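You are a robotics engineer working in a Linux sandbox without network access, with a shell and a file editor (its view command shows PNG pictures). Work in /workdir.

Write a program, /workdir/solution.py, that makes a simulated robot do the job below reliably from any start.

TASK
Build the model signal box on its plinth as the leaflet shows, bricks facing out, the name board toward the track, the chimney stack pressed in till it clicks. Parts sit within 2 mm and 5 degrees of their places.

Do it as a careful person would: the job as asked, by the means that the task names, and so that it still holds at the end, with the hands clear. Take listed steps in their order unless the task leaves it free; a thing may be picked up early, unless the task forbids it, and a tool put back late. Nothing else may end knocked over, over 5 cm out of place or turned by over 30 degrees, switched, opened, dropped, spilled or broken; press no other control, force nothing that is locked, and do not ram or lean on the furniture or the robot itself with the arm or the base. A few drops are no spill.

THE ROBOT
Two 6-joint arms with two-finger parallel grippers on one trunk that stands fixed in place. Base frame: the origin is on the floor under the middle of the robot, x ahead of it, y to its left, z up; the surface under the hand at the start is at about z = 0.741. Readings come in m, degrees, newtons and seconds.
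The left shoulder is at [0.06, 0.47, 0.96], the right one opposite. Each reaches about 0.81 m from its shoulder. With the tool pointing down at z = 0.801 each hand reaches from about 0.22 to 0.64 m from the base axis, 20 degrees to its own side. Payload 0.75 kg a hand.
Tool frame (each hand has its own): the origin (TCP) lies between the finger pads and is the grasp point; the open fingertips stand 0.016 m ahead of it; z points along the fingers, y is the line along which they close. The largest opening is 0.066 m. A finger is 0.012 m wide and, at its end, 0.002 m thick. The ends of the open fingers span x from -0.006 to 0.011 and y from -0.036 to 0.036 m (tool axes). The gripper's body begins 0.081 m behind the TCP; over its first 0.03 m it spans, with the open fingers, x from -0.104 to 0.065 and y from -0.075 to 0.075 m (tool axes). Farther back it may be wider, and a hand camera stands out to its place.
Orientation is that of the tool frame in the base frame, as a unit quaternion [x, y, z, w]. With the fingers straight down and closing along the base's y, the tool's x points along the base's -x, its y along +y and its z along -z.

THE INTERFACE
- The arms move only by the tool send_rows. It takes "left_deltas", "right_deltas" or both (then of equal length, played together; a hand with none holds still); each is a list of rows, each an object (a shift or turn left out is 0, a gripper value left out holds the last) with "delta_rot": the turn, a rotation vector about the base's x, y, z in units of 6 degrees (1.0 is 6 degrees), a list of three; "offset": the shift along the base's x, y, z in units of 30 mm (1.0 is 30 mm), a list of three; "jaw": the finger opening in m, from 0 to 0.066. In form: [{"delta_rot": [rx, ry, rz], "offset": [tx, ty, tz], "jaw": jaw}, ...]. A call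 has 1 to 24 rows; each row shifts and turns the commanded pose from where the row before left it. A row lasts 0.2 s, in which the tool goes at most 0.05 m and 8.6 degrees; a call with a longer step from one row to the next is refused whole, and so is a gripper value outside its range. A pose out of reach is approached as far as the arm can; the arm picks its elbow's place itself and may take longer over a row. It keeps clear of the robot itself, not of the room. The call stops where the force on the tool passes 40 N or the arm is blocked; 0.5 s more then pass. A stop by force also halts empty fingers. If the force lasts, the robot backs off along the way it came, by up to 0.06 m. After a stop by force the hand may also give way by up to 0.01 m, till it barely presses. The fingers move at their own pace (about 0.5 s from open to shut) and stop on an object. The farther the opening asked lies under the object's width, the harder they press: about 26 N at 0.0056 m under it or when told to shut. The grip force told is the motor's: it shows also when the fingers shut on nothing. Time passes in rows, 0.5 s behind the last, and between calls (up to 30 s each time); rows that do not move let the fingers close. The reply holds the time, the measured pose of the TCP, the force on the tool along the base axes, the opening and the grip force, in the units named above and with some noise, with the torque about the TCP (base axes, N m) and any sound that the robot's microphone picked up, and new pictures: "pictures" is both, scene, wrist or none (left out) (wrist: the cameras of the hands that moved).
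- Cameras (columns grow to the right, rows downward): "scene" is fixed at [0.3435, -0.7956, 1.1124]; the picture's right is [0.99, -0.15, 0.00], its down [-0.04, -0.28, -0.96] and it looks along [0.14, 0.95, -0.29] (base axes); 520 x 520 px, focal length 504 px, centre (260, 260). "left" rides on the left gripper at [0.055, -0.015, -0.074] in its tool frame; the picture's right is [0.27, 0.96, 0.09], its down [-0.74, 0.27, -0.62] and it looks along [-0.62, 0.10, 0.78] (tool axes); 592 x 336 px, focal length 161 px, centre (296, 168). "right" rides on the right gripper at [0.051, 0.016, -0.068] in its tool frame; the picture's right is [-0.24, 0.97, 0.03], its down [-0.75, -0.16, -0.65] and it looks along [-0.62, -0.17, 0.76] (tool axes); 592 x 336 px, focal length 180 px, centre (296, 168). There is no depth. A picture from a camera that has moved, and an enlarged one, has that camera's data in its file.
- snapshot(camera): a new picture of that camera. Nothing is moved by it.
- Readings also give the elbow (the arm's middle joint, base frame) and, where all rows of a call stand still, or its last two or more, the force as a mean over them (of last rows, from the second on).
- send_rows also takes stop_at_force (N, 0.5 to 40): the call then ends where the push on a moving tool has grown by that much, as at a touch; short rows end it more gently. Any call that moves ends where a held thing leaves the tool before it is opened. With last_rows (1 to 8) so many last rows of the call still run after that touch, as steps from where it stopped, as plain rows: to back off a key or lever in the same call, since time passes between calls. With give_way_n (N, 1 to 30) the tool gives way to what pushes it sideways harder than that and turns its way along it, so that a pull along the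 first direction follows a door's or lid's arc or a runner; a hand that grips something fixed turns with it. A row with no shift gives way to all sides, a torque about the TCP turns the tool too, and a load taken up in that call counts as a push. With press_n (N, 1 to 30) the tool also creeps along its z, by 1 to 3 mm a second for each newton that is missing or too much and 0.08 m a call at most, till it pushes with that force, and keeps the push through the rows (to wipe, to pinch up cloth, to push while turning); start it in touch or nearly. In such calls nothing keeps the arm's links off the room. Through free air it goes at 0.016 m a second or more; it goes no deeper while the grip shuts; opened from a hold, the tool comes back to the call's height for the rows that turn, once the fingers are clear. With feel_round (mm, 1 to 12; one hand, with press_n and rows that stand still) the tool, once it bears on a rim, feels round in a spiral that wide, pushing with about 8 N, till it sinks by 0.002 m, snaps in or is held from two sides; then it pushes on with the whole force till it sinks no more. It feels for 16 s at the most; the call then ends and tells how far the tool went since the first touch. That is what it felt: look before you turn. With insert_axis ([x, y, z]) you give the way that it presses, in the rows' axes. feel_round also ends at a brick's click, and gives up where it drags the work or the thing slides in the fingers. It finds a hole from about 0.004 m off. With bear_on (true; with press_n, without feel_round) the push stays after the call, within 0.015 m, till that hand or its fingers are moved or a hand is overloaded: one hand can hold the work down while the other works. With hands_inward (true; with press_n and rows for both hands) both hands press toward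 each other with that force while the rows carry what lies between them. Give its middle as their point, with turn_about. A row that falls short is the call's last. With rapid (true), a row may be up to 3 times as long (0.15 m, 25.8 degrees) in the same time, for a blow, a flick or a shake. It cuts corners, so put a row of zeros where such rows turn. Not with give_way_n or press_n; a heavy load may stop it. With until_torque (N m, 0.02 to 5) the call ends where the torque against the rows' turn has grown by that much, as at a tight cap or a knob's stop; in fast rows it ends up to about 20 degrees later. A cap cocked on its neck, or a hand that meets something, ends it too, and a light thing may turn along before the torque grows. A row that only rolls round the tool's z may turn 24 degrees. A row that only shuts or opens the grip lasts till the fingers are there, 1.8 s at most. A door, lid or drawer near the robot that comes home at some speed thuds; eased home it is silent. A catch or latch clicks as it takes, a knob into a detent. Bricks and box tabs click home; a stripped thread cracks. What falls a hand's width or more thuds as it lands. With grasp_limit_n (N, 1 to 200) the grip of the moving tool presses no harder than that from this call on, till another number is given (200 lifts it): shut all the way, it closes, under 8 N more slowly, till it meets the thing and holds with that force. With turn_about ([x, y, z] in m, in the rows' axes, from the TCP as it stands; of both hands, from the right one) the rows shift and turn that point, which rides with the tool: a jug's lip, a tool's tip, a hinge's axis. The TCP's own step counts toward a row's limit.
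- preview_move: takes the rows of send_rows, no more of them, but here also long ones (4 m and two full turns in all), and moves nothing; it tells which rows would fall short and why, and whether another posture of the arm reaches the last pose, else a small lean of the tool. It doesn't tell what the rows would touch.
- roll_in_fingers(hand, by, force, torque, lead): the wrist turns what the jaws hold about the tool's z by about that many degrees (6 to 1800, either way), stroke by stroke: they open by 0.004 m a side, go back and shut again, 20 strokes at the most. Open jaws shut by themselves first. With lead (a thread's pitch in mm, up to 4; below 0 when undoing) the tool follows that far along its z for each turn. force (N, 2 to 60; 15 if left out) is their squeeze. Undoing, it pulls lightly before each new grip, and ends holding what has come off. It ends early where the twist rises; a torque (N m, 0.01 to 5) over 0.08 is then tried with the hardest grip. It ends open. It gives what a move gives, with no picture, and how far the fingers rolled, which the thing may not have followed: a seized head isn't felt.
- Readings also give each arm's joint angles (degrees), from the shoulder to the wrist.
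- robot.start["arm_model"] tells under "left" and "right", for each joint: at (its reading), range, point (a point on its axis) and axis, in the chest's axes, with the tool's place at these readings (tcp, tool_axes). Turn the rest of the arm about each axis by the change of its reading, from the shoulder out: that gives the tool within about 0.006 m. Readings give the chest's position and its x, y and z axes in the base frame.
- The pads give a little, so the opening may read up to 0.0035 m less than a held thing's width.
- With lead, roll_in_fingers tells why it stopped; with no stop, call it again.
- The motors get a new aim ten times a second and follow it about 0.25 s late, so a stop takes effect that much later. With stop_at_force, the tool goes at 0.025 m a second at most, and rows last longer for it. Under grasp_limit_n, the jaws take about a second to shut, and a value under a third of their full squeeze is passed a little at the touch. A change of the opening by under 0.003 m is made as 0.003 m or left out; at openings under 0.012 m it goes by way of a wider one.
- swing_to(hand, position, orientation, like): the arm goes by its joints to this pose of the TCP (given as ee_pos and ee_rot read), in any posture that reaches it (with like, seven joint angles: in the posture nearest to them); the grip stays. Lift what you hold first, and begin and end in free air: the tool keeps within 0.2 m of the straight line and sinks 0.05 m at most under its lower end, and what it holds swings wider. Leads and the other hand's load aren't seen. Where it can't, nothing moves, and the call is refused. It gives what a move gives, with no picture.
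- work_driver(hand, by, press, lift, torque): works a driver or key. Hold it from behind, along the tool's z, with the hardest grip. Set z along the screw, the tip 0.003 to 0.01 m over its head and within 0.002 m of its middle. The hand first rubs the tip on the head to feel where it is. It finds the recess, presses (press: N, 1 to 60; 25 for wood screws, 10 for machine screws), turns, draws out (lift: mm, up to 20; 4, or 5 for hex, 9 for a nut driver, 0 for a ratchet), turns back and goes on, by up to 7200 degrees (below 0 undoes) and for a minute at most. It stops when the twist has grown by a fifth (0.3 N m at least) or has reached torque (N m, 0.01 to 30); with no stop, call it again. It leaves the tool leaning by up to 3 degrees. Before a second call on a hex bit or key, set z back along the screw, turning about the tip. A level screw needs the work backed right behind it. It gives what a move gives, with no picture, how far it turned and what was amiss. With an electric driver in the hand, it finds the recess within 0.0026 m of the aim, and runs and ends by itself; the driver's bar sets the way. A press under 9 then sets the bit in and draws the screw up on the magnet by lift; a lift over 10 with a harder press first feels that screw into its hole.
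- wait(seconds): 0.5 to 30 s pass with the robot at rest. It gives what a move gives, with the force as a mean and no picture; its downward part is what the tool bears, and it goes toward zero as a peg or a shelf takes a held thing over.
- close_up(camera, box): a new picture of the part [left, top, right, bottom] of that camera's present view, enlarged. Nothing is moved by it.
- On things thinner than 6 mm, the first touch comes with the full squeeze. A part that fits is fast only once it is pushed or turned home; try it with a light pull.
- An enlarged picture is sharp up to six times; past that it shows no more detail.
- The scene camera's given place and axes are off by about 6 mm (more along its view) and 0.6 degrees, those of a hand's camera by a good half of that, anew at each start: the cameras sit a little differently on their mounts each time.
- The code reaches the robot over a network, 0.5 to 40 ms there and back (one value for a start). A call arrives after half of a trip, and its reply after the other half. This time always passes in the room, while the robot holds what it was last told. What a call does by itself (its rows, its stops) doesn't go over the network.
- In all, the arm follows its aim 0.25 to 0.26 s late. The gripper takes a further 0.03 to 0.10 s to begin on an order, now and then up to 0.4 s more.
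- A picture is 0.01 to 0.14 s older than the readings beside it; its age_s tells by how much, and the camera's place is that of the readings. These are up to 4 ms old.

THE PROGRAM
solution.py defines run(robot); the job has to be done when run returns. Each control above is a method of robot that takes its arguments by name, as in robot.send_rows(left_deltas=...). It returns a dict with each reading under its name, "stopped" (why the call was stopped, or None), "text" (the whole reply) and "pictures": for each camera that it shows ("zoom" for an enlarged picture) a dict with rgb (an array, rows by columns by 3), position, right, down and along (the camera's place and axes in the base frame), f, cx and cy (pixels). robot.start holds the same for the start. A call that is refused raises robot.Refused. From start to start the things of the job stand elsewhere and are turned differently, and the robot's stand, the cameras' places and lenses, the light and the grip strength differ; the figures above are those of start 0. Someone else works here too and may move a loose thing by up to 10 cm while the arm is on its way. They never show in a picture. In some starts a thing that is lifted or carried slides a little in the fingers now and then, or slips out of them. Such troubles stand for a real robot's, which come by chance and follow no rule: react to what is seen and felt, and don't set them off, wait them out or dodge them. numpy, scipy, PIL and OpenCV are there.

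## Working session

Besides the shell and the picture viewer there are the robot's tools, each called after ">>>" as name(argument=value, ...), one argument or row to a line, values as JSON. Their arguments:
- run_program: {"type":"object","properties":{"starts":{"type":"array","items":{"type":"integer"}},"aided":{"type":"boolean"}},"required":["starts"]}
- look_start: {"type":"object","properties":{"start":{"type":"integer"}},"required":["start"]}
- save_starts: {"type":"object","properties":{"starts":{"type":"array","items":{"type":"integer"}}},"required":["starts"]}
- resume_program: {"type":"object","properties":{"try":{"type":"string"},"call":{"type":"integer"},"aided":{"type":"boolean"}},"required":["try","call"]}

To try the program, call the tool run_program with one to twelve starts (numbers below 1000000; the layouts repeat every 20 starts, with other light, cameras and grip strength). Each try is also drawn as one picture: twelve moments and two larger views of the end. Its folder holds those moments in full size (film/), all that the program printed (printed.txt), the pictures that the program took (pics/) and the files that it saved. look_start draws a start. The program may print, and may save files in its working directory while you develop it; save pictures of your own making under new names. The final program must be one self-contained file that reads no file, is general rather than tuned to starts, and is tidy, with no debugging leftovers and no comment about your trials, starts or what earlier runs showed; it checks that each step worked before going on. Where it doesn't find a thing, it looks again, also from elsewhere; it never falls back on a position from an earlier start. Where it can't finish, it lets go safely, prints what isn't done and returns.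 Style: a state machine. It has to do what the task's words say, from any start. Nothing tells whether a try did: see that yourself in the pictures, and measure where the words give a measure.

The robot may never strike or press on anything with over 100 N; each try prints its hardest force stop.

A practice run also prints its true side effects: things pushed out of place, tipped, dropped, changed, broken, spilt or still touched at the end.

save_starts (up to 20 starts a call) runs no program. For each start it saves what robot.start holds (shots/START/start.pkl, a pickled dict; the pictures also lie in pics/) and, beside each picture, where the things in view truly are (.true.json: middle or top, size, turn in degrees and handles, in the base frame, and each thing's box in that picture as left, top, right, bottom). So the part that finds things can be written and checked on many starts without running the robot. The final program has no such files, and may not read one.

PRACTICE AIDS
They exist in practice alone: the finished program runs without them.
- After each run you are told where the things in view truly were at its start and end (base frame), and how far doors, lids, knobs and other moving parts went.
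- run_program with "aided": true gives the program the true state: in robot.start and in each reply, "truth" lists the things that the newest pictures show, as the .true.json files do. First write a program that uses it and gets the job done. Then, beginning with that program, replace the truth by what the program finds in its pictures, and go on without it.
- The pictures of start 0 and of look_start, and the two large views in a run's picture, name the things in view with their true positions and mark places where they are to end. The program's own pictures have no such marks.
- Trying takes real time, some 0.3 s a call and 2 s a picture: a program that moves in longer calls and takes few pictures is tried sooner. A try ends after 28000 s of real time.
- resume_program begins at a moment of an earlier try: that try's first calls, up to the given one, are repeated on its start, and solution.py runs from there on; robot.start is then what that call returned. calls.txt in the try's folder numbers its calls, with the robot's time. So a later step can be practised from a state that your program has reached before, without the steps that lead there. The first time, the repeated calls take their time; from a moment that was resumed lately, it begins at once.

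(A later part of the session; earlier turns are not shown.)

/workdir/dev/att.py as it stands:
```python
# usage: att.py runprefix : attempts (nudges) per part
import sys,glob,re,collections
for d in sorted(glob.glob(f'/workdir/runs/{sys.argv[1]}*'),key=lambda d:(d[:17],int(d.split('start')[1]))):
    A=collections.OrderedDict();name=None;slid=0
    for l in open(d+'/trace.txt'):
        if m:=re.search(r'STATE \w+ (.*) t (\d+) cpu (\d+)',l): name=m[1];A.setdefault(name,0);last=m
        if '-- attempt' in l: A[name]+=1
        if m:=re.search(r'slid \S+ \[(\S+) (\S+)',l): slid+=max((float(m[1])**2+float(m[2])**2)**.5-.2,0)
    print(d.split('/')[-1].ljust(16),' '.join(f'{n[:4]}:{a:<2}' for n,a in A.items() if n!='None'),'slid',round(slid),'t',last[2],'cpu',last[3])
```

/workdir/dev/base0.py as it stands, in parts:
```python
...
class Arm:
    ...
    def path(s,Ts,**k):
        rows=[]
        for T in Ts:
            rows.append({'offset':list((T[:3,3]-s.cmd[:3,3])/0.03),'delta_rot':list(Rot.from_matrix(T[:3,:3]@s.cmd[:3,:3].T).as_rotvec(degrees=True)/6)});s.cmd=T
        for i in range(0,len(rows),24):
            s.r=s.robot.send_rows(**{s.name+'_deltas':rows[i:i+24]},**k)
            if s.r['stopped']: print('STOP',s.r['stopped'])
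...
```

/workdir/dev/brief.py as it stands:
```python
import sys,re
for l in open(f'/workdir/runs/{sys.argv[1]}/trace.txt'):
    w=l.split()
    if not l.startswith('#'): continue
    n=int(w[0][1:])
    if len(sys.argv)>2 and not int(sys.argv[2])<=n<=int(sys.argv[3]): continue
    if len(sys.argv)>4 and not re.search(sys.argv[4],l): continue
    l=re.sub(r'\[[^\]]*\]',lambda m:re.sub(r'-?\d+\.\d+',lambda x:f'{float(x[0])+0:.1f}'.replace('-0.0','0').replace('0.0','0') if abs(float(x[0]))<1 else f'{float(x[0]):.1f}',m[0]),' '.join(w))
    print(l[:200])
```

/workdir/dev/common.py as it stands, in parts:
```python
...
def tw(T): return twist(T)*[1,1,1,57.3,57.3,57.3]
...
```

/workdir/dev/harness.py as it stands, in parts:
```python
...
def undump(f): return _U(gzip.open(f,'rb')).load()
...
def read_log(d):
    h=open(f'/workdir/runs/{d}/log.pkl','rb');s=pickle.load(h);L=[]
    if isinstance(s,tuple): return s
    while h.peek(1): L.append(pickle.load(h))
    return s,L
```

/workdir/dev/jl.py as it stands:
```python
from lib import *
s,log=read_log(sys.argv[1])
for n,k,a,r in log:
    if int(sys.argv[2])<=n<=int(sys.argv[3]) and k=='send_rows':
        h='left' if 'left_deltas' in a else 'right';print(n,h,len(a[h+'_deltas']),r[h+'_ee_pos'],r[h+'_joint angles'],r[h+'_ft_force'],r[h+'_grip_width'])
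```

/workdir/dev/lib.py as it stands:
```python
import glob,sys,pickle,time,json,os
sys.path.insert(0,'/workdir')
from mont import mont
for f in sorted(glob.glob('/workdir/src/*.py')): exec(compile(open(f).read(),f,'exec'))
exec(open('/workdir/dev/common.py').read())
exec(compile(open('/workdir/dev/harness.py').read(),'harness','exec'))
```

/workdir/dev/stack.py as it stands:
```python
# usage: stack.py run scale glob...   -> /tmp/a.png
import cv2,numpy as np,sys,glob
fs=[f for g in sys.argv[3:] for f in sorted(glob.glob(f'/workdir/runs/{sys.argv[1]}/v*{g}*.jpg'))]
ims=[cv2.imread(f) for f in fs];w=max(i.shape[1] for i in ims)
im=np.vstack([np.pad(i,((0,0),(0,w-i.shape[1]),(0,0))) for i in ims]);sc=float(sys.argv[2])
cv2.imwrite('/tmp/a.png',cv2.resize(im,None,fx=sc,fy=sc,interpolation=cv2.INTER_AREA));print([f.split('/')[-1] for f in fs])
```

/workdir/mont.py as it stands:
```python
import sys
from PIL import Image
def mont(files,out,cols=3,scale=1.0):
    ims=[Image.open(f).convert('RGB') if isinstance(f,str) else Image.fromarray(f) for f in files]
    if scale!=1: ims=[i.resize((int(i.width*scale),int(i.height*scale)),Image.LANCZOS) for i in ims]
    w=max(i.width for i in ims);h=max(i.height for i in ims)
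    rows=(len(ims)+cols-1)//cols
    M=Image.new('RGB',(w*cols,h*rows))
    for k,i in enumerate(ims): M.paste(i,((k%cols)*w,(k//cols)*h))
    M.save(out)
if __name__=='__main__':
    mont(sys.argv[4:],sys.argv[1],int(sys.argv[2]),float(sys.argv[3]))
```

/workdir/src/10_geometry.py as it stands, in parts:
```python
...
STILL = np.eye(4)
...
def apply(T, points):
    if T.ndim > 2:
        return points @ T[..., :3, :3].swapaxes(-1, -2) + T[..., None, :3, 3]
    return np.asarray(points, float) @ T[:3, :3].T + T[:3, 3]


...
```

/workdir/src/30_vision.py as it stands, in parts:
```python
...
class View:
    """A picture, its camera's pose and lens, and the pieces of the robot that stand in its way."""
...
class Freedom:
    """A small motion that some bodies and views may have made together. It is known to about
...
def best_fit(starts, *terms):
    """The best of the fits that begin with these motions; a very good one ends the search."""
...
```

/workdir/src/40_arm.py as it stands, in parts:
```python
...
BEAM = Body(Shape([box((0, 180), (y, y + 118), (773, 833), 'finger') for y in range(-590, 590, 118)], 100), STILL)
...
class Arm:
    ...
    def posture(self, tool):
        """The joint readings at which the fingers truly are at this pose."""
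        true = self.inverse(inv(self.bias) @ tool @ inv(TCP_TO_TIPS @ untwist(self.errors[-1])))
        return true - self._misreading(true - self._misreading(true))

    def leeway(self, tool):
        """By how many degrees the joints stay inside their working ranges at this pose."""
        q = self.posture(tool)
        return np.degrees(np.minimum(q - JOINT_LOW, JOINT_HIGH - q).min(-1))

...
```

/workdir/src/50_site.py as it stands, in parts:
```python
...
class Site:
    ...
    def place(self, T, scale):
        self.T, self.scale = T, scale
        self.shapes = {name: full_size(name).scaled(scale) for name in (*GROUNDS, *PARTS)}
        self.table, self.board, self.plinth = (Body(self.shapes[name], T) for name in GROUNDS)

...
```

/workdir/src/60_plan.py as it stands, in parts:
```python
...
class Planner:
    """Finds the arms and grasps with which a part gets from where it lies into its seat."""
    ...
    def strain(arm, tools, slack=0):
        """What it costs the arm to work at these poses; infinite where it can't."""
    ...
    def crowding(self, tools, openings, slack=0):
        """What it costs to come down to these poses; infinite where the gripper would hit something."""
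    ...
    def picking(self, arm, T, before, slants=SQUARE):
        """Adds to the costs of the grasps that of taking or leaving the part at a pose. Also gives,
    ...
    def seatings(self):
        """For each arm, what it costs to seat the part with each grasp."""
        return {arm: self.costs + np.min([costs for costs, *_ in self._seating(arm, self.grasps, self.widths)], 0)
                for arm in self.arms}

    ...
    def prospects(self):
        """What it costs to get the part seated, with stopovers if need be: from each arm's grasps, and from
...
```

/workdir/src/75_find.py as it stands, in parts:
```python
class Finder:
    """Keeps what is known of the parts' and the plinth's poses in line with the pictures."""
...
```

View /tmp/a.png

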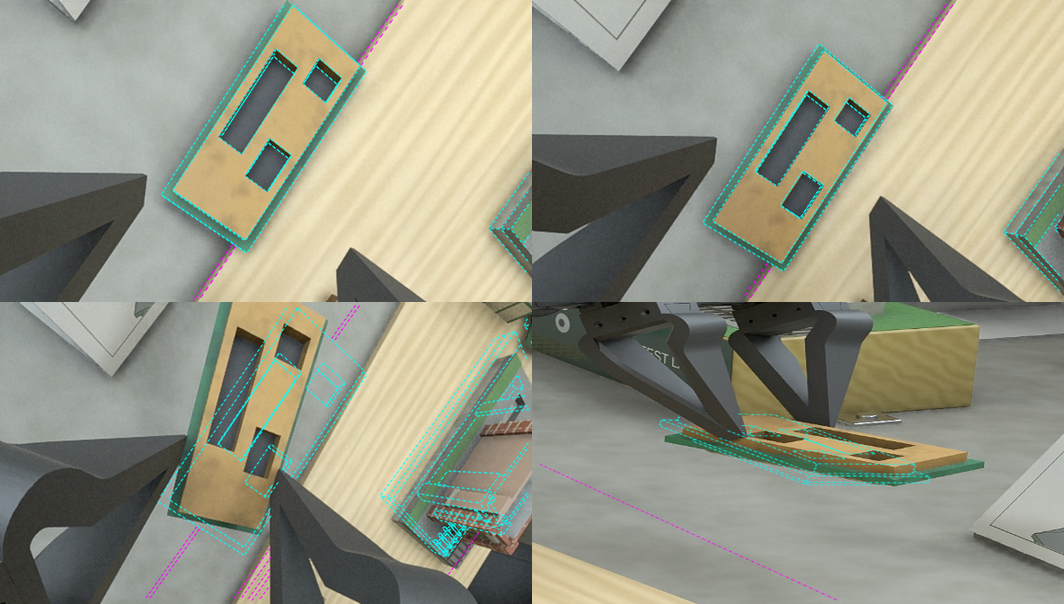

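```bash
cd /workdir/dev && export OMP_NUM_THREADS=1 && ls ../runs/024_start57/k1* | tr '\n' ' '; cat > t37.py <<'E'
from lib import *
import lib
job,_=undump(sys.argv[1]);site=job.site;n=sys.argv[2]
T=site.parts[n].T;print((inv(site.T)@T).round(2),site.board.shape.high)
for a in job.rig.arms.values(): print(a.name,np.degrees(a.errors[0]))
P=Planner(site,job.rig.arms.values(),n)
for arm in P.arms:
    sq=T@P.grasps
    st=P.strain(arm,sq);lean=np.degrees(np.arccos(-sq[:,2,2]));lw=arm.leeway(sq)
    k=np.flatnonzero((lean<90)&(np.abs(sq[:,2,1])<.6))
    print(arm.name,len(k),np.isfinite(st).sum())
    for i in k[np.argsort(-lw[k])][:8]: print('  lean',lean[i].round(),'lw',lw[i].round(1),np.degrees(arm.posture(sq[i])).round(),sq[i,:3,2].round(2),P.crowding(sq[i:i+1],np.array([20.])))
    c,*_=P.picking(arm,T,P.costs,P.ASKEW);print(c.min())
s,_=read_log(sys.argv[1].split('/')[2]);print([(j['range']) for j in s['arm_model']['left']['joints']] if 'joints' in s['arm_model']['left'] else s['arm_model']['left'])
E
python t37.py $(ls ../runs/024_start57/k1*RECOVER.pkl | tail -1) stove
```

```text
../runs/024_start57/k1027_INSPECT.pkl ../runs/024_start57/k1049_CARRY.pkl ../runs/024_start57/k1090_INSPECT.pkl ../runs/024_start57/k1097_RECOVER.pkl ../runs/024_start57/k1107_INSPECT.pkl ../runs/024_start57/k1114_RECOVER.pkl ../runs/024_start57/k1124_INSPECT.pkl ../runs/024_start57/k1131_RECOVER.pkl ../runs/024_start57/k1141_INSPECT.pkl ../runs/024_start57/k1148_RECOVER.pkl ../runs/024_start57/k1158_INSPECT.pkl ../runs/024_start57/k1165_RECOVER.pkl ../runs/024_start57/k1175_INSPECT.pkl ../runs/024_start57/k1182_RECOVER.pkl ../runs/024_start57/k1192_INSPECT.pkl ../runs/024_start57/k1199_RECOVER.pkl ../runs/024_start57/k1209_INSPECT.pkl [[ -0.99   0.    -0.1  236.31]
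 [ -0.1    0.02   0.99 198.38]
 [  0.01   1.    -0.02  -4.33]
 [  0.     0.     0.     1.  ]] [311.2  182.83   8.75]
left [ 0.69 -0.13 -0.24 -3.18 -0.34 -0.25]
right [ 1.19  0.08  0.04 -4.77  0.49 -1.55]
left 126 0
  lean 23.0 lw -12.5 [-48.  79.  14. -15. 102. -54.] [-0.4  -0.03 -0.92] [inf]
  lean 23.0 lw -12.5 [-48.  79.  14. -15. 102. -54.] [-0.4  -0.03 -0.92] [inf]
  lean 23.0 lw -12.5 [-48.  79.  14. -15. 102. 126.] [-0.4  -0.03 -0.92] [inf]
  lean 23.0 lw -12.5 [-48.  79.  14. -15. 102. 126.] [-0.4  -0.03 -0.92] [inf]
  lean 16.0 lw -12.5 [-49.  79.  14.  -9.  98. -54.] [-0.27 -0.02 -0.96] [inf]
  lean 16.0 lw -12.5 [-49.  79.  14.  -9.  98. -54.] [-0.27 -0.02 -0.96] [inf]
  lean 16.0 lw -12.5 [-49.  79.  14.  -9.  98. 125.] [-0.27 -0.02 -0.96] [inf]
  lean 16.0 lw -12.5 [-49.  79.  14.  -9.  98. 125.] [-0.27 -0.02 -0.96] [inf]
inf
right 126 27
  lean 29.0 lw 16.0 [ 25.  51.  74. -15.  28.  37.] [ 0.48  0.05 -0.87] [0.]
  lean 29.0 lw 15.9 [  25.   50.   77.  -17.   26. -140.] [ 0.48  0.05 -0.87] [0.]
  lean 29.0 lw 15.9 [  25.   51.   76.  -17.   26. -141.] [ 0.48  0.05 -0.87] [0.]
  lean 29.0 lw 15.6 [ 24.  51.  74. -15.  28.  37.] [ 0.48  0.05 -0.87] [0.]
  lean 22.0 lw 14.1 [  24.   53.   68.   -6.   38. -151.] [ 0.37  0.04 -0.93] [0.]
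  lean 22.0 lw 13.7 [  24.   53.   68.   -6.   38. -151.] [ 0.37  0.04 -0.93] [0.]
  lean 22.0 lw 12.9 [24. 54. 65. -6. 40. 28.] [ 0.37  0.04 -0.93] [0.]
  lean 22.0 lw 12.6 [24. 54. 65. -6. 40. 28.] [ 0.37  0.04 -0.93] [0.]
1.368613644070288
{'at': [50.39, 7.93, 0.01, 84.12, 0.11, 88.89, 50.24], 'range': [[-175.0, 175.0], [-104.0, 70.0], [0.0, 0.0], [2.0, 178.0], [-175.0, 175.0], [-105.0, 126.0], [-175.0, 175.0]], 'point': [[0.06, 0.47, -0.048], [0.06, 0.47, 0.0], [0.06, 0.47, 0.0], [0.124, 0.3927, 0.2889], [0.2514, 0.2387, 0.2818], [0.3151, 0.1617, 0.2782], [0.3139, 0.1629, 0.1735]], 'axis': [[0.0, 0.0, -1.0], [0.7704, 0.6375, 0.0], [0.0, 0.0, 0.0], [0.7704, 0.6375, 0.0], [-0.6371, 0.77, 0.0357], [0.7704, 0.6376, -0.002], [0.0119, -0.0113, 0.9999]], 'slides': [False, False, False, False, False, False, False], 'tcp': [0.3128, 0.1639, 0.0785], 'tool_axes': [[-0.9999, 0.0017, 0.0111], [0.0019, 0.9999, 0.0112], [-0.0111, 0.0113, -0.9999]]}
```

```bash
cd /workdir && python dev/brief.py 024_start57 452 700 "refine|measure|face|inspect|lower 0|closed" | cut -c1-150; ls runs/024_start57/ | grep -E "^v0(4[5-9]|5|6)" | tr '\n' ' '; python dev/stack.py 024_start57 0.55 0452 0472 0496 0534
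```

```text
#452 inspect door wall door wall 1.48 [0.4 0.7 0 0.4 -0.2 0.6]
#455 refine door wall 0.96 0.31 [-0.8 -0.1 0.5 0.1 1.1 0.2]
#458 refine door wall 0.94 0.31 [0.2 -0.2 0.1 -0.1 -0.3 -0.1]
#462 lower 0 [-0.3 0 -0.6 0.2 0.1 0] 5.30
#463 closed 28.60 29.76
#467 measure 0.94 [0.9 0.9] 0.34 [0.1 0.6 -1.0 -1.1 1.9 -0.8]
#471 measure 0.84 [0.9 0.8] 0.57 [0 0 0 0.2 -0.1 -0.1]
#472 face [1.5 0.9] 0.88
#478 measure 0.92 [0.9 0.9] 0.44 [0 0.1 0 0.1 0.1 0.2]
#481 lower 0 [0.4 -0.5 1.6 -0.1 -0.3 -0.3] 6.90
#496 inspect door wall door wall 1.49 [-0.6 -44.4 4.2 0.5 130.2 124.3]
#500 refine door wall 0.88 0.33 [-0.6 0.2 0 -0.2 -1.0 0]
#503 refine door wall 0.86 0.34 [-0.1 -0.3 0 0.5 0 -0.1]
#507 lower 0 [0.4 -1.2 3.1 -0.1 -0.3 -0.3] 8.90
#508 closed 0.00 29.76
#534 inspect door wall door wall 1.15 [16.4 -0.8 33.5 -1.7 -161.7 0.3]
#538 refine door wall 0.92 0.39 [0 -0.1 0.6 1.6 -2.7 0]
#541 refine door wall 0.79 0.32 [0 0.2 0.2 0.2 0.1 -0.1]
#545 lower 0 [-1.0 -0.1 0.5 -0.2 0.2 0.1] 3.70
#546 closed 28.60 29.76
#550 measure 0.88 [0.9 0.9] 0.34 [-1.0 -1.2 0.1 0.6 0.4 4.2]
#554 measure 0.90 [1.0 0.8] 0.59 [0.2 -1.6 -0.1 -0.3 -0.1 1.6]
#555 face [1.5 0.9] 0.78
#561 measure 0.95 [1.0 0.9] 0.38 [0.7 0.7 0 -0.3 0.2 -2.3]
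#564 lower 0 [-0.2 -0.6 1.4 -0.2 0 -0.1] 6.80
#574 inspect door wall door wall 1.02 [0 40.9 2.3 0.8 -126.5 126.2]
#578 refine door wall 0.66 0.31 [0 0.2 0 0.6 1.4 0.1]
#581 refine door wall 0.69 0.31 [-0.3 -0.2 0 0.5 0.4 0]
#585 lower 0 [-0.1 0.2 0.9 -0.2 -0.1 -0.2] 3.50
#586 closed 0.00 29.76
#612 inspect door wall door wall 1.70 [0.1 0 38.2 -0.2 180.0 2.0]
#616 refine door wall 0.76 0.49 [-0.6 0 0.1 -0.1 0.1 -0.4]
#619 refine door wall 0.74 0.49 [0.1 0.2 0.1 0.1 -0.2 0.1]
#623 lower 0 [-0.2 1.2 0.2 0.3 0 -0.2] 5.80
#624 closed 0.00 29.76
#650 inspect door wall door wall 1.29 [26.1 2.9 -6.0 -1.5 -10.9 11.3]
#656 refine door wall 0.72 0.61 [-0.7 -1.2 -0.8 4.0 1.9 -0.2]
#659 refine door wall 0.68 0.65 [-0.3 -0.2 -0.1 2.2 0.9 -0.2]
#663 lower 0 [1.3 -0.3 1.7 0 -0.2 0.1] 5.80
#664 closed 45.20 46.39
#668 measure 0.82 [0.8 0.9] 0.63 [1.3 3.3 0.9 -0.6 0.7 4.3]
#673 measure 0.84 [0.8 0.8] 0.60 [0 0.1 0 0.2 -0.1 -0.5]
#676 lower 0 [0.8 -0.1 1.4 -0.2 -0.2 -0.3] 9.30
#686 inspect door wall door wall 1.75 [-0.3 -0.3 0.3 0.2 0.3 0.5]
#690 refine door wall 0.82 0.52 [0.2 0.2 0 -1.0 -0.9 0]
#693 refine door wall 0.82 0.55 [0.1 0 0.4 -0.2 0 0]
#697 lower 0 [-0.1 1.2 0.4 0.1 -0.1 0.3] 3.60
#698 closed 28.60 29.76
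v0452_examine.jpg v0455_refine.jpg v0458_refine.jpg v0467_held.jpg v0471_held.jpg v0472_face.jpg v0478_held.jpg v0496_examine.jpg v0500_refine.jpg v0503_refine.jpg v0534_examine.jpg v0538_refine.jpg v0541_refine.jpg v0550_held.jpg v0554_held.jpg v0555_face.jpg v0561_held.jpg v0574_examine.jpg v0578_refine.jpg v0581_refine.jpg v0612_examine.jpg v0616_refine.jpg v0619_refine.jpg v0650_examine.jpg v0656_refine.jpg v0659_refine.jpg v0668_held.jpg v0673_held.jpg v0686_examine.jpg v0690_refine.jpg v0693_refine.jpg ['v0452_examine.jpg', 'v0472_face.jpg', 'v0496_examine.jpg', 'v0534_examine.jpg']
```

View /tmp/a.png

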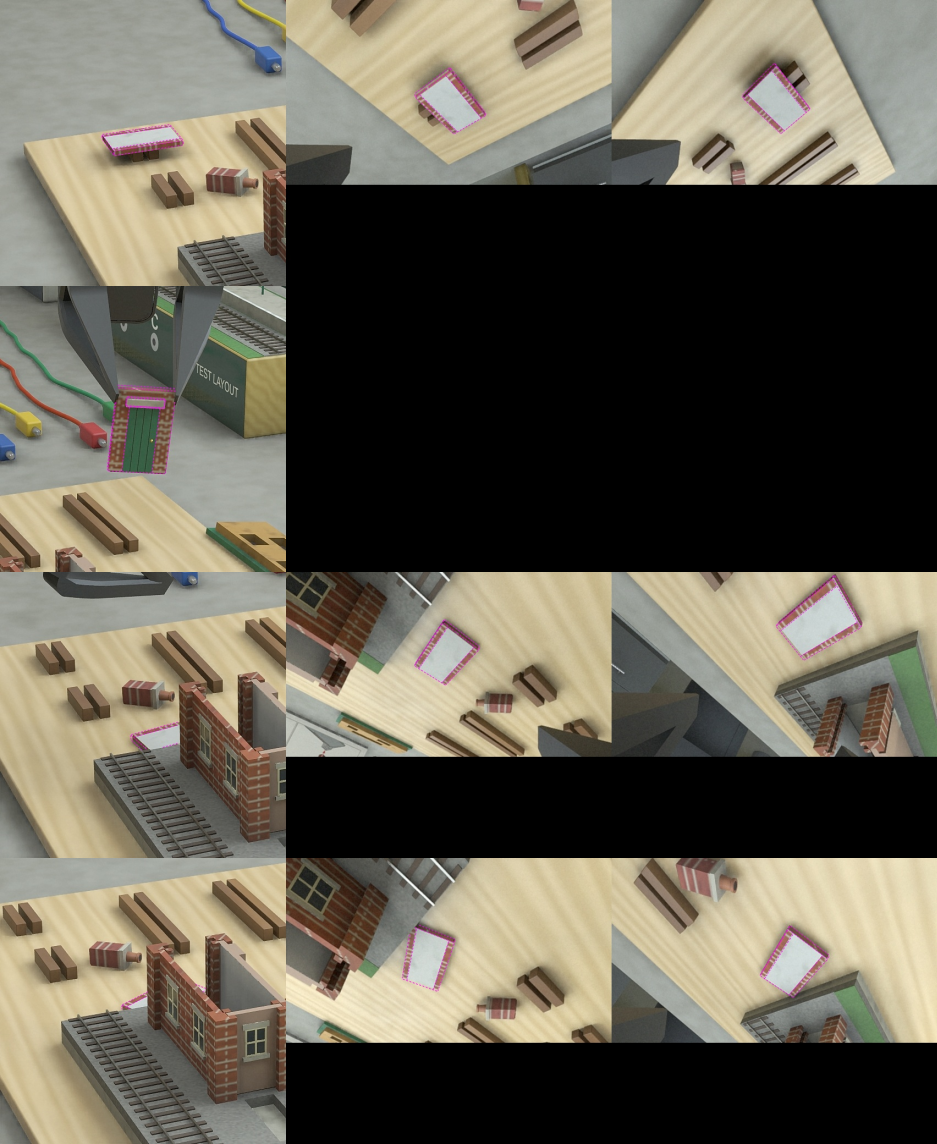

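```bash
cd /workdir/dev && export OMP_NUM_THREADS=1 && cat > t37.py <<'E'
from lib import *
import lib
job,_=undump(sys.argv[1]);site=job.site;n=sys.argv[2]
T=site.parts[n].T
for m,b in site.parts.items(): print(m,m in site.built,apply(inv(site.T),b.middle).round(),b.T[2,:3].round(2))
P=Planner(site,job.rig.arms.values(),n)
print({a.name:c.min() for a,c in P.seatings.items()},len(P.free_poses))
print({a.name:c.min() for a,c in P.prospects[0].items()},P.prospects[1].min())
E
python t37.py $(ls ../runs/024_start57/k1*RECOVER.pkl | tail -1) stove; cd ..;  python dev/brief.py 024_start57 929 1100 "seek|inspect|=====|TROUBLE|carry|askew|SEATED|closed" | cut -c1-150 | awk '!/seek/ || $(NF-3)>0.6'
```

```text
stove False [234. 218.  -5.] [ 0.01  1.   -0.02]
flue wall True [-28.  11.  37.] [-0.    0.01  1.  ]
two-window wall True [-26. -27.  37.] [-0.    0.01  1.  ]
one-window wall True [19. -6. 37.] [0.   0.01 1.  ]
door wall True [-73. -12.  37.] [-0.  0.  1.]
floor True [-27. -10.  62.] [0. 0. 1.]
chimney False [-176.  -41.    7.] [-0.   -1.    0.06]
roof False [173.  32.  16.] [0. 0. 1.]
cabin False [115. 110.  25.] [0. 0. 1.]
lever frame False [ 159. -110.    6.] [0.01 1.   0.04]
stairs True [48. -4. 37.] [0.   0.01 1.  ]
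desk True [-14.   0.  76.] [0. 0. 1.]
{'left': np.float64(0.23941217602094195), 'right': np.float64(0.962907772188216)} 300
{'left': np.float64(0.23941217602094195), 'right': np.float64(0.962907772188216)} 3.3434935770466225
#936 seek roof roof 2.20 2.20 [172.7 32.3 0]
#936 seek cabin cabin 1.42 1.42 [114.9 110.3 0.2]
#943 seek lever frame lever frame 1.75 1.75 [141.7 -106.9 5.2]
#948 seek stairs stairs 1.64 1.64 [243.2 129.0 0.2]
#954 inspect stairs stairs 1.49 [-0.8 -0.9 -1.2 -1.1 0.4 0.2]
#954 ===== stairs right 1.16 lean 0.44 cant -0.40 [-1.9 0 15.4]
#966 closed 14.60 15.56
#970 grip vs plan [-0.5 -0.1 -0.7 -0.1 -0.2 0.2] askew 0.24
#970 carry Way 0.46
#1016 SEATED stairs 0.80 0.52 [-0.5 0.7 0.7 0.7 -0.1 0]
#1034 inspect desk desk 1.85 [-0.2 -4.6 -0.1 0.7 -1.1 -177.0]
#1034 ===== desk right 0.80 lean 15.00 cant 0.06 [-1.6 0 10.7]
#1045 closed 10.50 11.67
#1049 grip vs plan [0.5 0 0.6 -0.1 0.2 0.1] askew 0.16
#1049 carry Way 0.57
#1080 SEATED desk 0.92 0.73 [-0.4 0 0 0.1 -0.1 0.2]
#1097 inspect stove stove 2.02 [-0.2 0.5 0 0 0 179.5]
#1097 TROUBLE neither hand can take the stove
```

```bash
cd /workdir/dev && export OMP_NUM_THREADS=1 && cat > t38.py <<'E'
# board vs plinth motion in all scene pictures taken in the inspections
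from lib import *
import lib
for d in sys.argv[1:]:
    s,log=read_log(d);log={l[0]:l for l in log}
    print(d)
    for f in sorted(glob.glob(f'/workdir/runs/{d}/k*INSPECT.pkl'))[::2]:
        k=int(os.path.basename(f)[1:5]);job,_=undump(f);site=job.site;pT=site.plinth.T;site.place(site.T,site.scale);site.plinth.T=pT
        V=[]
        for n in range(k-14,k+1):
            _,kind,a,r=log[n]
            if kind=='close_up' and a['camera']=='scene':
                p=r['pictures']['zoom'];V.append(View('scene',cv2.imdecode(p['rgb'],1),p['f'],np.array([p['cx'],p['cy']])-.5,job.rig.cameras.scene_pose,[BEAM]))
        if not V: continue
        b=site.board
        fit=best_fit([STILL,pT@inv(site.T)],V,[b],[site.plinth,*site.parts.values()],[Freedom([b],site.T,Finder.SLIDING)],(12,8,5,3,2))
        print(' ',k,len(V),'plinth',tw(inv(site.T)@pT)[[0,1,5]],'board',fit.x[0,[0,1,5]]*[1,1,57],round(fit.share,2))
E
python t38.py 024_start46 024_start49 024_start40 024_start41
```

```text
024_start46
  212 13 plinth [-0.09 -0.04  0.03] board [-0.4  -0.56  0.03] 0.62
  447 11 plinth [-2.59 -8.15  5.07] board [-0.39 -0.29 -0.05] 0.54
  566 10 plinth [-2.97 -7.73  5.15] board [-0.4  -0.26 -0.06] 0.54
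  727 9 plinth [-2.95 -7.06  5.06] board [-0.38 -0.17 -0.05] 0.56
  874 7 plinth [-2.35 -7.89  4.55] board [-0.36 -0.19 -0.05] 0.52
  999 5 plinth [-2.56 -7.77  4.51] board [-0.34 -0.02 -0.02] 0.57
  1116 4 plinth [-2.63 -7.76  4.54] board [-0.36 -0.12 -0.04] 0.58
024_start49
  212 13 plinth [-0.02 -0.03 -0.06] board [ 0.06 -0.21 -0.03] 0.66
  414 11 plinth [ 2.94  2.05 -0.21] board [ 0.08 -0.15 -0.05] 0.65
  577 10 plinth [ 4.73  3.25 -0.57] board [-0.15 -0.12 -0.03] 0.67
  750 8 plinth [ 6.96  0.81 -1.68] board [ 1.17 -0.14 -0.04] 0.59
  888 6 plinth [ 6.95  0.99 -1.69] board [ 0.09 -0.16 -0.05] 0.62
  991 2 plinth [ 6.92  0.86 -1.66] board [-0.13 -0.26 -0.01] 0.94
  1084 4 plinth [ 6.85  0.91 -1.64] board [ 0.11 -0.11 -0.05] 0.65
024_start40
  227 13 plinth [-0.03 -0.05  0.01] board [ 0.49 -0.13 -0.05] 0.67
  395 11 plinth [-0.96 -3.48  0.74] board [-0.43 -3.54  0.61] 0.72
  524 10 plinth [ 0.3  -2.16  0.55] board [-0.6  -3.58  0.63] 0.74
  665 9 plinth [ 1.03 -0.92  0.18] board [-0.75 -3.53  0.65] 0.82
  844 8 plinth [ 3.21 -2.82 -0.8 ] board [-0.65 -3.55  0.65] 0.73
  986 6 plinth [ 3.33 -2.93 -0.79] board [-0.51 -3.05  0.24] 0.46
  1081 5 plinth [ 3.32 -2.94 -0.78] board [-0.43 -2.42 -0.11] 0.34
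  1282 4 plinth [ 2.78 -2.88 -0.8 ] board [ 1.52 -1.24 -0.19] 0.28
024_start41
  209 13 plinth [-0.11 -0.01 -0.01] board [-0.57  0.55 -0.03] 0.62
  395 11 plinth [ 1.46  1.47 -0.21] board [-0.77  0.54 -0.03] 0.62
  559 9 plinth [0.7  0.79 0.02] board [-1.17  0.45 -0.01] 0.71
  712 8 plinth [ 1.57  0.38 -0.23] board [-1.15  0.44 -0.01] 0.78
  867 6 plinth [ 2.27  0.03 -0.32] board [-1.08  0.43  0.02] 0.67
  999 5 plinth [ 2.58 -0.05 -0.34] board [-1.04  0.4  -0.02] 0.67
```

```bash
cd /workdir && python dev/att.py 024; python dev/att.py 023; python dev/brief.py 024_start40 200 620 "seek|inspect|=====|TROUBLE|carry|askew|SEATED|closed|refine|attempt" | cut -c1-150 
```

```text
024_start40      flue:1  two-:1  one-:1  door:2  floo:1  stai:2  desk:1  stov:1  leve:1  cabi:4  roof:1  chim:1  slid 22 t 3401 cpu 515
024_start41      flue:1  two-:1  one-:1  door:1  floo:1  stai:1  desk:1  stov:1  leve:1  cabi:1  roof:1  chim:1  slid 12 t 2738 cpu 398
024_start43      flue:1  two-:1  one-:1  door:1  floo:1  stai:2  desk:1  stov:4  leve:1  cabi:1  roof:1  chim:1  slid 30 t 2931 cpu 415
024_start46      flue:2  two-:3  one-:1  door:1  floo:1  stai:1  desk:1  stov:1  leve:1  cabi:1  roof:1  chim:1  slid 4 t 2868 cpu 423
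024_start49      flue:1  two-:1  one-:1  door:2  floo:1  stai:2  desk:1  stov:1  leve:1  cabi:1  roof:1  chim:1  slid 17 t 2949 cpu 415
024_start57      flue:1  two-:1  one-:1  door:2  floo:2  stai:1  desk:1  stov:0  slid 3 t 2719 cpu 519
023_start22      flue:1  two-:1  one-:1  door:1  floo:1  stai:1  desk:1  stov:1  leve:1  cabi:1  roof:1  chim:1  slid 4 t 2107 cpu 289
023_start24      flue:1  two-:1  one-:1  door:1  floo:1  stai:1  desk:1  stov:1  leve:1  cabi:1  roof:1  chim:2  slid 35 t 2807 cpu 402
023_start25      flue:1  two-:1  one-:2  door:1  floo:1  stai:2  desk:1  stov:1  leve:1  cabi:3  roof:1  chim:2  slid 15 t 2414 cpu 265
023_start27      flue:1  two-:5  one-:1  door:1  floo:1  stai:9  desk:4  stov:2  leve:1  cabi:1  roof:1  chim:12 slid 114 t 4746 cpu 579
023_start37      flue:9  slid 24 t 1585 cpu 254
#205 seek flue wall flue wall 1.27 1.10 [-234.1 47.1 -0.6]
#205 seek desk desk 1.62 1.62 [233.9 -121.2 -10.5]
#205 seek door wall door wall 1.44 1.44 [-273.4 -32.7 -0.8]
#205 seek chimney chimney 1.58 1.58 [48.8 145.5 5.3]
#212 seek one-window wall one-window wall 1.13 1.27 [-193.5 -32.7 -0.4]
#234 inspect flue wall flue wall 1.11 [-0.1 0.3 0 -0.1 -0.1 0]
#234 ===== flue wall left 0.72 lean 7.82 cant 2.33 [-0.8 0 30.9]
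#237 refine flue wall 0.83 0.36 [1.1 2.0 0.1 0.9 -2.6 0]
#240 refine flue wall 0.71 0.31 [-0.5 -1.4 0.4 -0.1 -0.2 -0.1]
#245 closed 2.60 3.38
#249 grip vs plan [-1.8 -0.3 -2.5 -0.3 2.9 -0.5] askew 0.62
#249 carry Way 0.51
#253 -- attempt 0 (1, 1) 0.00 3
#292 SEATED flue wall 0.82 0.36 [0.3 0 0.4 0.2 -0.2 0]
#320 seek door wall door wall 0.72 1.19 [-266.5 94.2 1.0]
#326 inspect two-window wall two-window wall 1.57 [-3.0 -6.5 -1.6 0.2 0.7 0.2]
#326 ===== two-window wall left 0.57 lean 0.11 cant 0.11 [0 0 30.8]
#329 refine two-window wall 0.69 0.20 [0.8 0.3 0.2 -0.5 0.1 -0.2]
#332 refine two-window wall 0.62 0.18 [-0.1 -0.7 0.2 -1.5 -0.2 -0.2]
#337 closed 2.20 3.38
#341 grip vs plan [1.4 -0.7 -2.4 -0.3 2.9 -0.4] askew 0.53
#341 carry Way 0.36
#344 -- attempt 0 (-1, -1) 0.00 4
#380 SEATED two-window wall 0.60 0.50 [-0.3 -0.9 -0.1 -1.2 -0.2 0]
#404 inspect one-window wall one-window wall 1.38 [-1.1 -5.0 -0.1 0.1 0.1 0.1]
#404 ===== one-window wall left 1.76 lean 7.59 cant -0.18 [0.8 0 35.8]
#410 refine one-window wall 0.60 0.23 [-0.2 -0.8 0 -1.8 -0.3 -1.0]
#413 refine one-window wall 0.52 0.14 [0 0 0.3 -0.2 -0.2 0.1]
#413 TROUBLE the one-window wall is no longer where it was
#435 inspect one-window wall one-window wall 1.10 [-1.8 -0.2 -0.4 -0.6 2.0 1.3]
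#435 ===== one-window wall left 1.76 lean 7.57 cant -0.32 [0.8 0 35.8]
#438 refine one-window wall 0.68 0.22 [-0.2 -0.5 0.1 -0.7 0.3 -1.1]
#441 refine one-window wall 0.59 0.17 [-0.5 1.1 0.8 1.5 0.6 0.3]
#446 closed 2.20 3.38
#450 grip vs plan [-0.1 0 -0.7 -0.3 -1.2 -0.6] askew 0.68
#450 carry Way 1.52
#453 -- attempt 0 (-1, 1) 0.00 2
#510 SEATED one-window wall 0.76 0.54 [0.2 0.7 0 0.8 -0.1 0.1]
#531 inspect door wall door wall -0.15 [-20.1 -20.1 0 -72.3 61.2 -71.5]
#531 TROUBLE the door wall is not where it was
#550 seek door wall door wall 1.68 1.68 [-274.8 -38.4 -0.2]
#556 inspect door wall door wall 1.38 [0.7 -0.3 -0.4 0 -0.1 -0.1]
#556 ===== door wall left 0.94 lean 7.54 cant -0.10 [-0.8 0 35.8]
#560 refine door wall 0.71 0.36 [-0.8 -1.1 0.3 -1.1 -0.1 -0.6]
#563 refine door wall 0.77 0.32 [0.5 -0.1 0.5 -0.3 -0.1 0.1]
#568 closed 4.40 3.38
#572 grip vs plan [0.8 -1.1 -0.3 0 -0.5 -0.7] askew 0.74
#572 carry Way 0.88
#576 -- attempt 0 (-1, -1) 12.00 4
#609 -- attempt 1 (-1, -1) 12.00 4
```

```bash
cd /workdir && python dev/brief.py 024_start40 236 275 "" | cut -c1-190 | grep -v " go "; python dev/jl.py 024_start40 241 252; for s in 57 41 43 46 49; do echo $s; python dev/brief.py 024_start$s 200 700 "slide|=====" | awk '{print}' | python -c "
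import sys,re
for l in sys.stdin:
    m=re.search(r'slide \S+ \[(.*)\]',l)
    if not m or max(abs(float(x)) for x in m.group(1).split())>1.2: print(l.strip()[:50],end=' | ')
print()"; done
```

```text
#237 refine flue wall 0.83 0.36 [1.1 2.0 0.1 0.9 -2.6 0]
#239 lower 28 [-1.3 -1.7 -1.9 0.1 0.1 0.1] 5.20
#240 refine flue wall 0.71 0.31 [-0.5 -1.4 0.4 -0.1 -0.2 -0.1]
#242 lower 16 [0.5 0.3 -1.1 0.2 -0.3 -0.2] 3.70
#243 lower 6 [-0.7 0.8 -0.5 -0.1 0.1 0.3] 3.70
#244 lower 0 [-0.5 1.3 -1.1 0.5 0.2 0] 3.40
#245 closed 2.60 3.38
#249 measure 0.88 [0.9 0.8] 0.40 [-1.9 1.6 -0.9 -0.2 0.4 3.3]
#249 grip vs plan [-1.8 -0.3 -2.5 -0.3 2.9 -0.5] askew 0.62
#249 STATE CARRY flue wall t 666 cpu 152 MB 512
#249 carry Way 0.51
#249 STATE INSERT flue wall t 666 cpu 152 MB 512
#251 watcher [66.9 -6.1 106.2 -23.9 42.5 45.5] [126.4 -184.7 331.3]
#253 -- attempt 0 (1, 1) 0.00 3
#258 slide 0.89 [-0.9 -3.3 0.6]
#258 slid 0.89 [0.1 -0.3 0] 0.94 [0.7 0.1 -0.2] 0.89 [-0.3 -0.1 0] 0.86 [0 0.3 0.3] plays
#258 measure 0.86 [0.9 0.8 0.8] 0.30 [0.2 -1.4 0.2 0.1 0 -0.6]
#258 SEEN [59.2 -9.4 1.3 -0.1] togo [3.4 7.1] depths [-10.2 -10.8 -12.2 -12.8] Fz 4.90
#269 slide 0.88 [-0.1 0.3 0]
#269 slid 0.89 [0 -0.2 0] 0.96 [0.1 -0.1 -0.1] 0.88 [-0.2 0 0] 0.87 [0.2 0.1 0] plays
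#269 measure 0.85 [0.9 0.8 0.9] 0.29 [0 -0.3 0.1 0.1 -0.2 0.1]
#269 SEEN [44.3 -9.6 2.1 0.3] togo [-0.4 0.3] depths [5.4 4.8 2.1 1.5] Fz -3.40
#274 slide 0.88 [-0.1 0.2 0]
#274 slid 0.88 [0 -0.2 0] 0.93 [0.1 0 0.2] 0.88 [-0.1 0 0] 0.86 [0.1 0 0] plays
#274 measure 0.81 [0.7 0.8 0.8] 0.31 [0.1 0.2 0 -0.1 0 -0.1]
#274 SEEN [41.2 -0.2 0.1 0] togo [-0.4 -0.5] depths [6.6 6.6 6.5 6.5] Fz -1.50
241 left 1 [0.4472, 0.2351, 0.8239] [35.3, 30.3, 0.0, 93.7, -11.2, 56.5, -44.9] [2.8, -2.8, 3.3] 0.027
242 left 8 [0.4482, 0.2355, 0.8143] [35.3, 31.2, 0.0, 94.4, -11.8, 54.5, -44.8] [-0.4, 0.4, 3.7] 0.027
243 left 8 [0.4472, 0.2361, 0.805] [35.2, 32.2, 0.0, 94.6, -11.4, 53.5, -44.5] [-0.6, -0.1, 3.7] 0.027
244 left 6 [0.4474, 0.2365, 0.7983] [35.3, 33.2, 0.0, 94.4, -11.9, 53.2, -44.5] [-8.5, 6.7, 3.4] 0.027
245 left 1 [0.4474, 0.2353, 0.7984] [35.4, 33.2, 0.0, 94.4, -12.1, 53.1, -44.3] [-5.1, 3.2, 3.1] 0.0026
246 left 8 [0.4448, 0.2342, 0.8221] [35.7, 30.5, 0.0, 93.8, -11.5, 56.6, -44.9] [0.0, -0.8, -8.1] 0.0022
247 left 7 [0.4463, 0.2349, 0.8679] [35.6, 26.0, 0.0, 91.6, -10.8, 62.8, -46.5] [2.6, -1.5, -8.2] 0.0022
250 left 24 [0.4438, 0.0938, 0.9124] [46.1, 34.0, 0.0, 68.6, -4.8, 69.5, 82.3] [-11.5, 12.3, -2.0] 0.0022
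251 left 13 [0.4272, 0.0288, 0.8946] [51.0, 40.0, 0.0, 62.0, -2.6, 65.9, 144.3] [2.7, -1.9, 4.8] 0.0022
252 right 24 [0.2851, -0.0807, 1.0633] [67.0, -5.8, 0.0, 106.0, -23.9, 42.9, 45.5] [-1.6, -1.3, -0.8] 0.0659
57
#207 ===== flue wall left 0.95 lean 8.05 cant 2.78 | #294 ===== two-window wall left 0.67 lean 7.40 can | #377 ===== one-window wall left 2.12 lean 14.90 ca | #452 ===== door wall left 10.34 lean 37.64 cant 0. | #496 ===== door wall left 16.05 lean 40.18 cant -0 | #534 ===== door wall left 11.71 lean 26.52 cant 0. | #574 ===== door wall left 11.87 lean 22.65 cant -1 | #612 ===== door wall left 10.48 lean 36.96 cant 0. | #650 ===== door wall left 17.44 lean 3.74 cant -0. | #686 ===== door wall left 8.61 lean 22.32 cant 0.5 | 
41
#216 ===== flue wall left 0.87 lean 7.74 cant 2.10 | #315 ===== two-window wall left 0.66 lean 7.55 can | #402 ===== one-window wall left 2.02 lean 22.62 ca | #475 ===== door wall left 1.24 lean 0.22 cant 0.19 | #568 ===== floor left 8.35 lean 22.47 cant -0.05 [ | #641 ===== stairs right 1.95 lean 14.66 cant -0.46 | 
43
#213 ===== flue wall left 2.04 lean 15.33 cant 2.8 | #295 ===== two-window wall left 1.25 lean 14.90 ca | #392 ===== one-window wall right 2.43 lean 22.51 c | #469 ===== door wall left 1.84 lean 7.85 cant 0.56 | #552 ===== floor left 6.27 lean 16.17 cant 5.86 [- | #620 ===== stairs right 0.57 lean 1.10 cant 0.98 [ | 
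46
#219 ===== flue wall left 5.13 lean 29.86 cant -3. | #293 slide 0.86 [1.5 1.1 -0.1] | #314 slide 0.90 [-3.5 -9.1 4.6] | #332 ===== two-window wall left 2.88 lean 22.50 ca | #456 ===== one-window wall left 5.73 lean 0.06 can | #493 ===== one-window wall right 2.21 lean 22.49 c | #573 ===== door wall left 2.11 lean 15.07 cant -0. | #669 ===== floor right 5.80 lean 29.99 cant 0.07 [ | 
49
#219 ===== flue wall left 1.52 lean 15.25 cant 2.2 | #330 ===== two-window wall left 1.12 lean 15.00 ca | #421 ===== one-window wall left 3.38 lean 22.42 ca | #465 slide 0.84 [2.0 1.1 -0.4] | #499 ===== door wall left 1.56 lean 7.46 cant 0.25 | #584 ===== floor left 6.85 lean 37.51 cant 0.12 [- | #649 ===== stairs right 1.59 lean 7.24 cant 1.08 [ | 
```

```bash
cd /workdir && python dev/brief.py 024_start46 234 316 "" | cut -c1-150 | grep -v "slid \|measure"; python dev/jl.py 024_start46 300 314
```

```text
#236 grip vs plan [2.5 -0.1 -4.7 0.2 0.4 -0.3] askew 0.35
#236 STATE CARRY flue wall t 625 cpu 148 MB 447
#236 carry Way 2.27
#236 STATE INSERT flue wall t 625 cpu 148 MB 447
#238 watcher [75.0 14.9 126.2 -96.4 50.0 -133.1] [23.7 -190.8 197.8]
#241 -- attempt 0 (1, 1) 0.00 2
#242 go [69.2 -8.9 1.9 0.3] togo [1.7 1.9] depths [-20.6 -21.1 -23.4 -23.9] err [-0.4 -0.5 2.5] Fz 4.20
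#243 go [61.0 -8.9 1.8 0.4] togo [1.2 1.4] depths [-12.4 -13.0 -15.2 -15.7] err [0.1 0 1.3] Fz 2.60
#246 slide 0.84 [0.1 0 0]
#246 SEEN [62.2 -9.3 2.3 0.1] togo [2.0 1.6] depths [-13.2 -13.8 -16.8 -17.3] Fz 2.60
#247 go [55.3 -9.0 1.9 0.7] togo [0.8 0.5] depths [-6.6 -7.1 -9.6 -10.1] err [0.5 0.7 -0.4] Fz 2.80
#248 go [55.4 -9.0 2.0 0.4] togo [1.4 1.1] depths [-6.7 -7.2 -9.7 -10.2] err [-0.1 0.3 2.2] Fz 2.20
#249 go [52.2 -8.8 2.1 0.2] togo [2.2 0.5] depths [-3.4 -3.9 -6.5 -7.1] err [-0.9 1.0 0.9] Fz 4.60
#250 go [47.1 -9.0 2.0 0.6] togo [1.1 0.6] depths [1.6 1.1 -1.4 -1.9] err [0.2 0.7 -0.4] Fz 3.50
#251 go [46.0 -9.0 1.9 0.9] togo [0 -0.3] depths [2.7 2.2 -0.3 -0.8] err [-0.4 -0.4 0.7] Fz -5.00
#252 go [45.7 -9.2 2.1 0.7] togo [0.1 0.1] depths [3.1 2.6 -0.1 -0.7] err [-0.8 -0.7 1.5] Fz -3.10
#253 go [45.6 -9.1 2.0 0.5] togo [-0.2 0.1] depths [3.1 2.6 0 -0.5] err [-0.8 -1.0 1.8] Fz -2.00
#254 go [45.8 -9.1 2.0 0.6] togo [-0.4 0] depths [2.9 2.4 -0.1 -0.7] err [-0.8 -1.3 2.0] Fz -2.10
#257 slide 0.86 [-0.1 0.1 0]
#257 SEEN [45.5 -9.2 2.3 0.5] togo [-0.3 0.1] depths [3.5 2.9 -0.1 -0.7] Fz -2.10
#258 go [45.8 -9.0 2.0 0.5] togo [0.7 -0.1] depths [2.9 2.4 -0.2 -0.7] err [-1.1 -0.3 2.4] Fz 1.30
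#259 go [46.0 -9.2 2.1 0.6] togo [0.6 0] depths [2.9 2.3 -0.3 -0.9] err [-1.6 -0.7 1.9] Fz -2.30
#260 go [45.8 -9.3 2.0 0.6] togo [-0.4 0] depths [3.0 2.4 -0.1 -0.6] err [-1.2 -1.0 1.7] Fz -2.70
#261 go [45.8 -9.4 2.1 0.6] togo [-0.4 -0.1] depths [3.0 2.5 -0.2 -0.7] err [-1.3 -1.2 1.8] Fz -2.50
#264 slide 0.85 [0 0.1 0]
#264 SEEN [45.8 -9.5 2.1 0.5] togo [-0.3 0.1] depths [3.0 2.5 -0.1 -0.7] Fz -2.50
#265 go [45.8 -9.0 1.9 0.7] togo [0 0] depths [2.9 2.4 -0.1 -0.6] err [-0.4 -0.5 1.9] Fz 1.10
#266 go [45.4 -9.2 2.2 0.4] togo [0.3 0.3] depths [3.4 2.9 0.1 -0.4] err [-1.0 -0.8 1.4] Fz -1.90
#267 go [45.3 -9.4 2.1 0.3] togo [-0.4 0.1] depths [3.5 3.0 0.4 -0.2] err [-0.8 -1.0 1.8] Fz -3.00
#268 go [45.3 -9.4 2.1 0.3] togo [-0.4 -0.1] depths [3.5 3.0 0.4 -0.2] err [-0.9 -1.2 1.9] Fz -4.30
#271 slide 0.85 [0 0 0]
#271 SEEN [45.2 -9.6 2.1 0.1] togo [-0.3 0.2] depths [3.6 3.0 0.4 -0.2] Fz -4.30
#272 go [72.2 -8.9 1.5 1.1] togo [-1.1 1.5] depths [-23.8 -24.3 -26.2 -26.7] err [2.4 -0.6 -2.6] Fz -1.50
#272 -- attempt 1 (1, 1) 0.00 2
#273 go [68.1 -8.9 2.1 0.7] togo [1.5 1.0] depths [-19.3 -19.8 -22.6 -23.1] err [-0.2 0.2 1.4] Fz 3.80
#274 go [58.5 -8.8 1.8 0.4] togo [0.9 1.0] depths [-9.9 -10.4 -12.6 -13.1] err [0.4 0.3 -1.3] Fz 2.70
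#277 slide 0.85 [-0.5 -0.3 0.3]
#277 SEEN [58.5 -8.7 1.4 0.5] togo [1.3 1.7] depths [-10.2 -10.7 -12.4 -12.9] Fz 2.70
#278 go [55.6 -9.1 1.9 0.7] togo [1.3 1.8] depths [-7.0 -7.5 -9.9 -10.4] err [0 -0.6 -0.1] Fz -2.10
#279 go [52.6 -8.9 1.7 0.5] togo [-0.2 1.2] depths [-4.1 -4.7 -6.7 -7.2] err [1.5 0.1 -0.6] Fz -0.30
#280 go [50.7 -8.9 2.2 0.5] togo [1.7 0.8] depths [-1.8 -2.3 -5.2 -5.7] err [-0.4 0.5 -0.5] Fz 3.60
#281 go [47.9 -9.0 1.9 0.3] togo [1.0 0.9] depths [0.7 0.2 -2.1 -2.7] err [0.3 0.5 0.4] Fz 3.10
#282 go [45.6 -9.0 1.9 0.5] togo [0.8 0.7] depths [3.1 2.6 0.1 -0.4] err [0.5 0.6 -1.1] Fz 4.10
#283 go [44.5 -9.0 2.0 0.4] togo [-0.5 0.3] depths [4.2 3.6 1.2 0.7] err [0.1 -0.6 0.7] Fz -3.60
#284 go [44.4 -9.2 2.0 0.5] togo [-0.5 0.3] depths [4.4 3.9 1.3 0.8] err [0 -1.1 1.6] Fz -3.00
#285 go [43.0 -9.4 2.2 0.4] togo [-0.4 0.7] depths [5.9 5.4 2.6 2.0] err [-0.2 -1.9 0.5] Fz 1.50
#288 slide 0.86 [-0.1 0.1 0]
#288 SEEN [43.2 -9.3 2.5 0] togo [-0.2 0.5] depths [5.9 5.3 2.1 1.6] Fz 1.50
#290 go [39.4 -0.3 0.3 -0.3] togo [1.3 0.8] depths [7.7 7.7 7.3 7.3] err [-1.3 -0.6 0.2] Fz 0.50
#293 slide 0.86 [1.5 1.1 -0.1]
#293 SEEN [39.2 -0.5 0.2 -0.1] togo [-0.5 -0.4] depths [7.9 7.9 7.6 7.6] Fz 0.50
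#294 go [32.1 0 0 -0.2] togo [0 0.6] depths [14.8 14.8 14.9 14.9] err [0 -0.5 -0.1] Fz 2.20
#295 go [23.2 0.1 0.2 -0.3] togo [0 -0.3] depths [23.9 23.9 23.6 23.6] err [0 0.6 -1.9] Fz -3.40
#296 go [14.2 0.1 -0.2 -0.3] togo [-1.0 -0.6] depths [32.7 32.7 32.9 32.9] err [1.0 0.8 -2.1] Fz 2.60
#297 go [4.5 0.2 -0.3 -0.2] togo [-1.2 -0.8] depths [42.2 42.2 42.7 42.7] err [1.2 1.0 -2.7] Fz 1.80
#298 go [0.7 0.2 -0.1 -0.3] togo [-0.9 -0.6] depths [46.2 46.2 46.3 46.3] err [0.9 0.9 1.2] Fz 4.40
#301 slide 0.85 [-0.6 -0.5 0.1]
#301 SEEN [0.1 0.8 -0.2 0.1] togo [0.1 -0.3] depths [46.7 46.7 46.9 47.0] Fz 4.40
#305 STATE CHECK flue wall t 764 cpu 156 MB 447
#308 slide 0.84 [0.2 0 0]
#308 SEATED flue wall 0.91 0.36 [-0.1 0.2 0 0.7 -0.2 0.2]
#308 STATE SURVEY two-window wall t 766 cpu 157 MB 447
#314 slide 0.90 [-3.5 -9.1 4.6]
#315 stock roof 0.81 0.81
#316 stock floor 0.64 0.64
302 left 1 [0.4779, -0.0526, 0.8141] [44.9, 67.2, 0.0, 29.5, 24.9, 64.2, -52.2] [-12.6, 11.6, 0.0] 0.009
303 left 8 [0.4773, -0.052, 0.8375] [44.8, 65.3, 0.0, 28.7, 24.3, 66.7, -50.9] [5.8, -6.2, -6.5] 0.009
304 left 5 [0.4628, -0.0382, 0.8395] [44.9, 66.6, 0.0, 24.6, 23.2, 75.9, -47.0] [-18.3, 17.3, 0.9] 0.009
305 left 1 [0.463, -0.0377, 0.84] [44.9, 66.8, 0.0, 23.9, 23.0, 76.5, -46.6] [-16.4, 16.5, -0.1] 0.0656
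309 right 24 [0.4245, -0.3109, 1.0463] [44.0, -5.2, 0.0, 111.5, -50.7, 63.8, -69.5] [2.1, 1.0, -5.9] 0.0659
310 right 24 [0.3525, -0.4174, 1.1993] [10.6, -27.9, 0.0, 95.4, -0.6, 80.0, 0.7] [-1.3, -1.4, -3.3] 0.0659
311 right 2 [0.3525, -0.4174, 1.1993] [10.6, -27.9, 0.0, 95.4, -0.6, 80.0, 0.7] [-1.8, -0.6, -3.0] 0.0659
312 left 24 [0.4738, 0.2434, 1.1389] [25.0, 9.7, 0.0, 65.4, 8.8, 83.7, -16.7] [13.0, -6.3, 8.3] 0.0656
313 left 15 [0.3488, 0.4175, 1.2023] [10.8, -28.5, 0.0, 95.3, -0.8, 80.3, 0.6] [4.7, -0.7, 8.1] 0.0656
```

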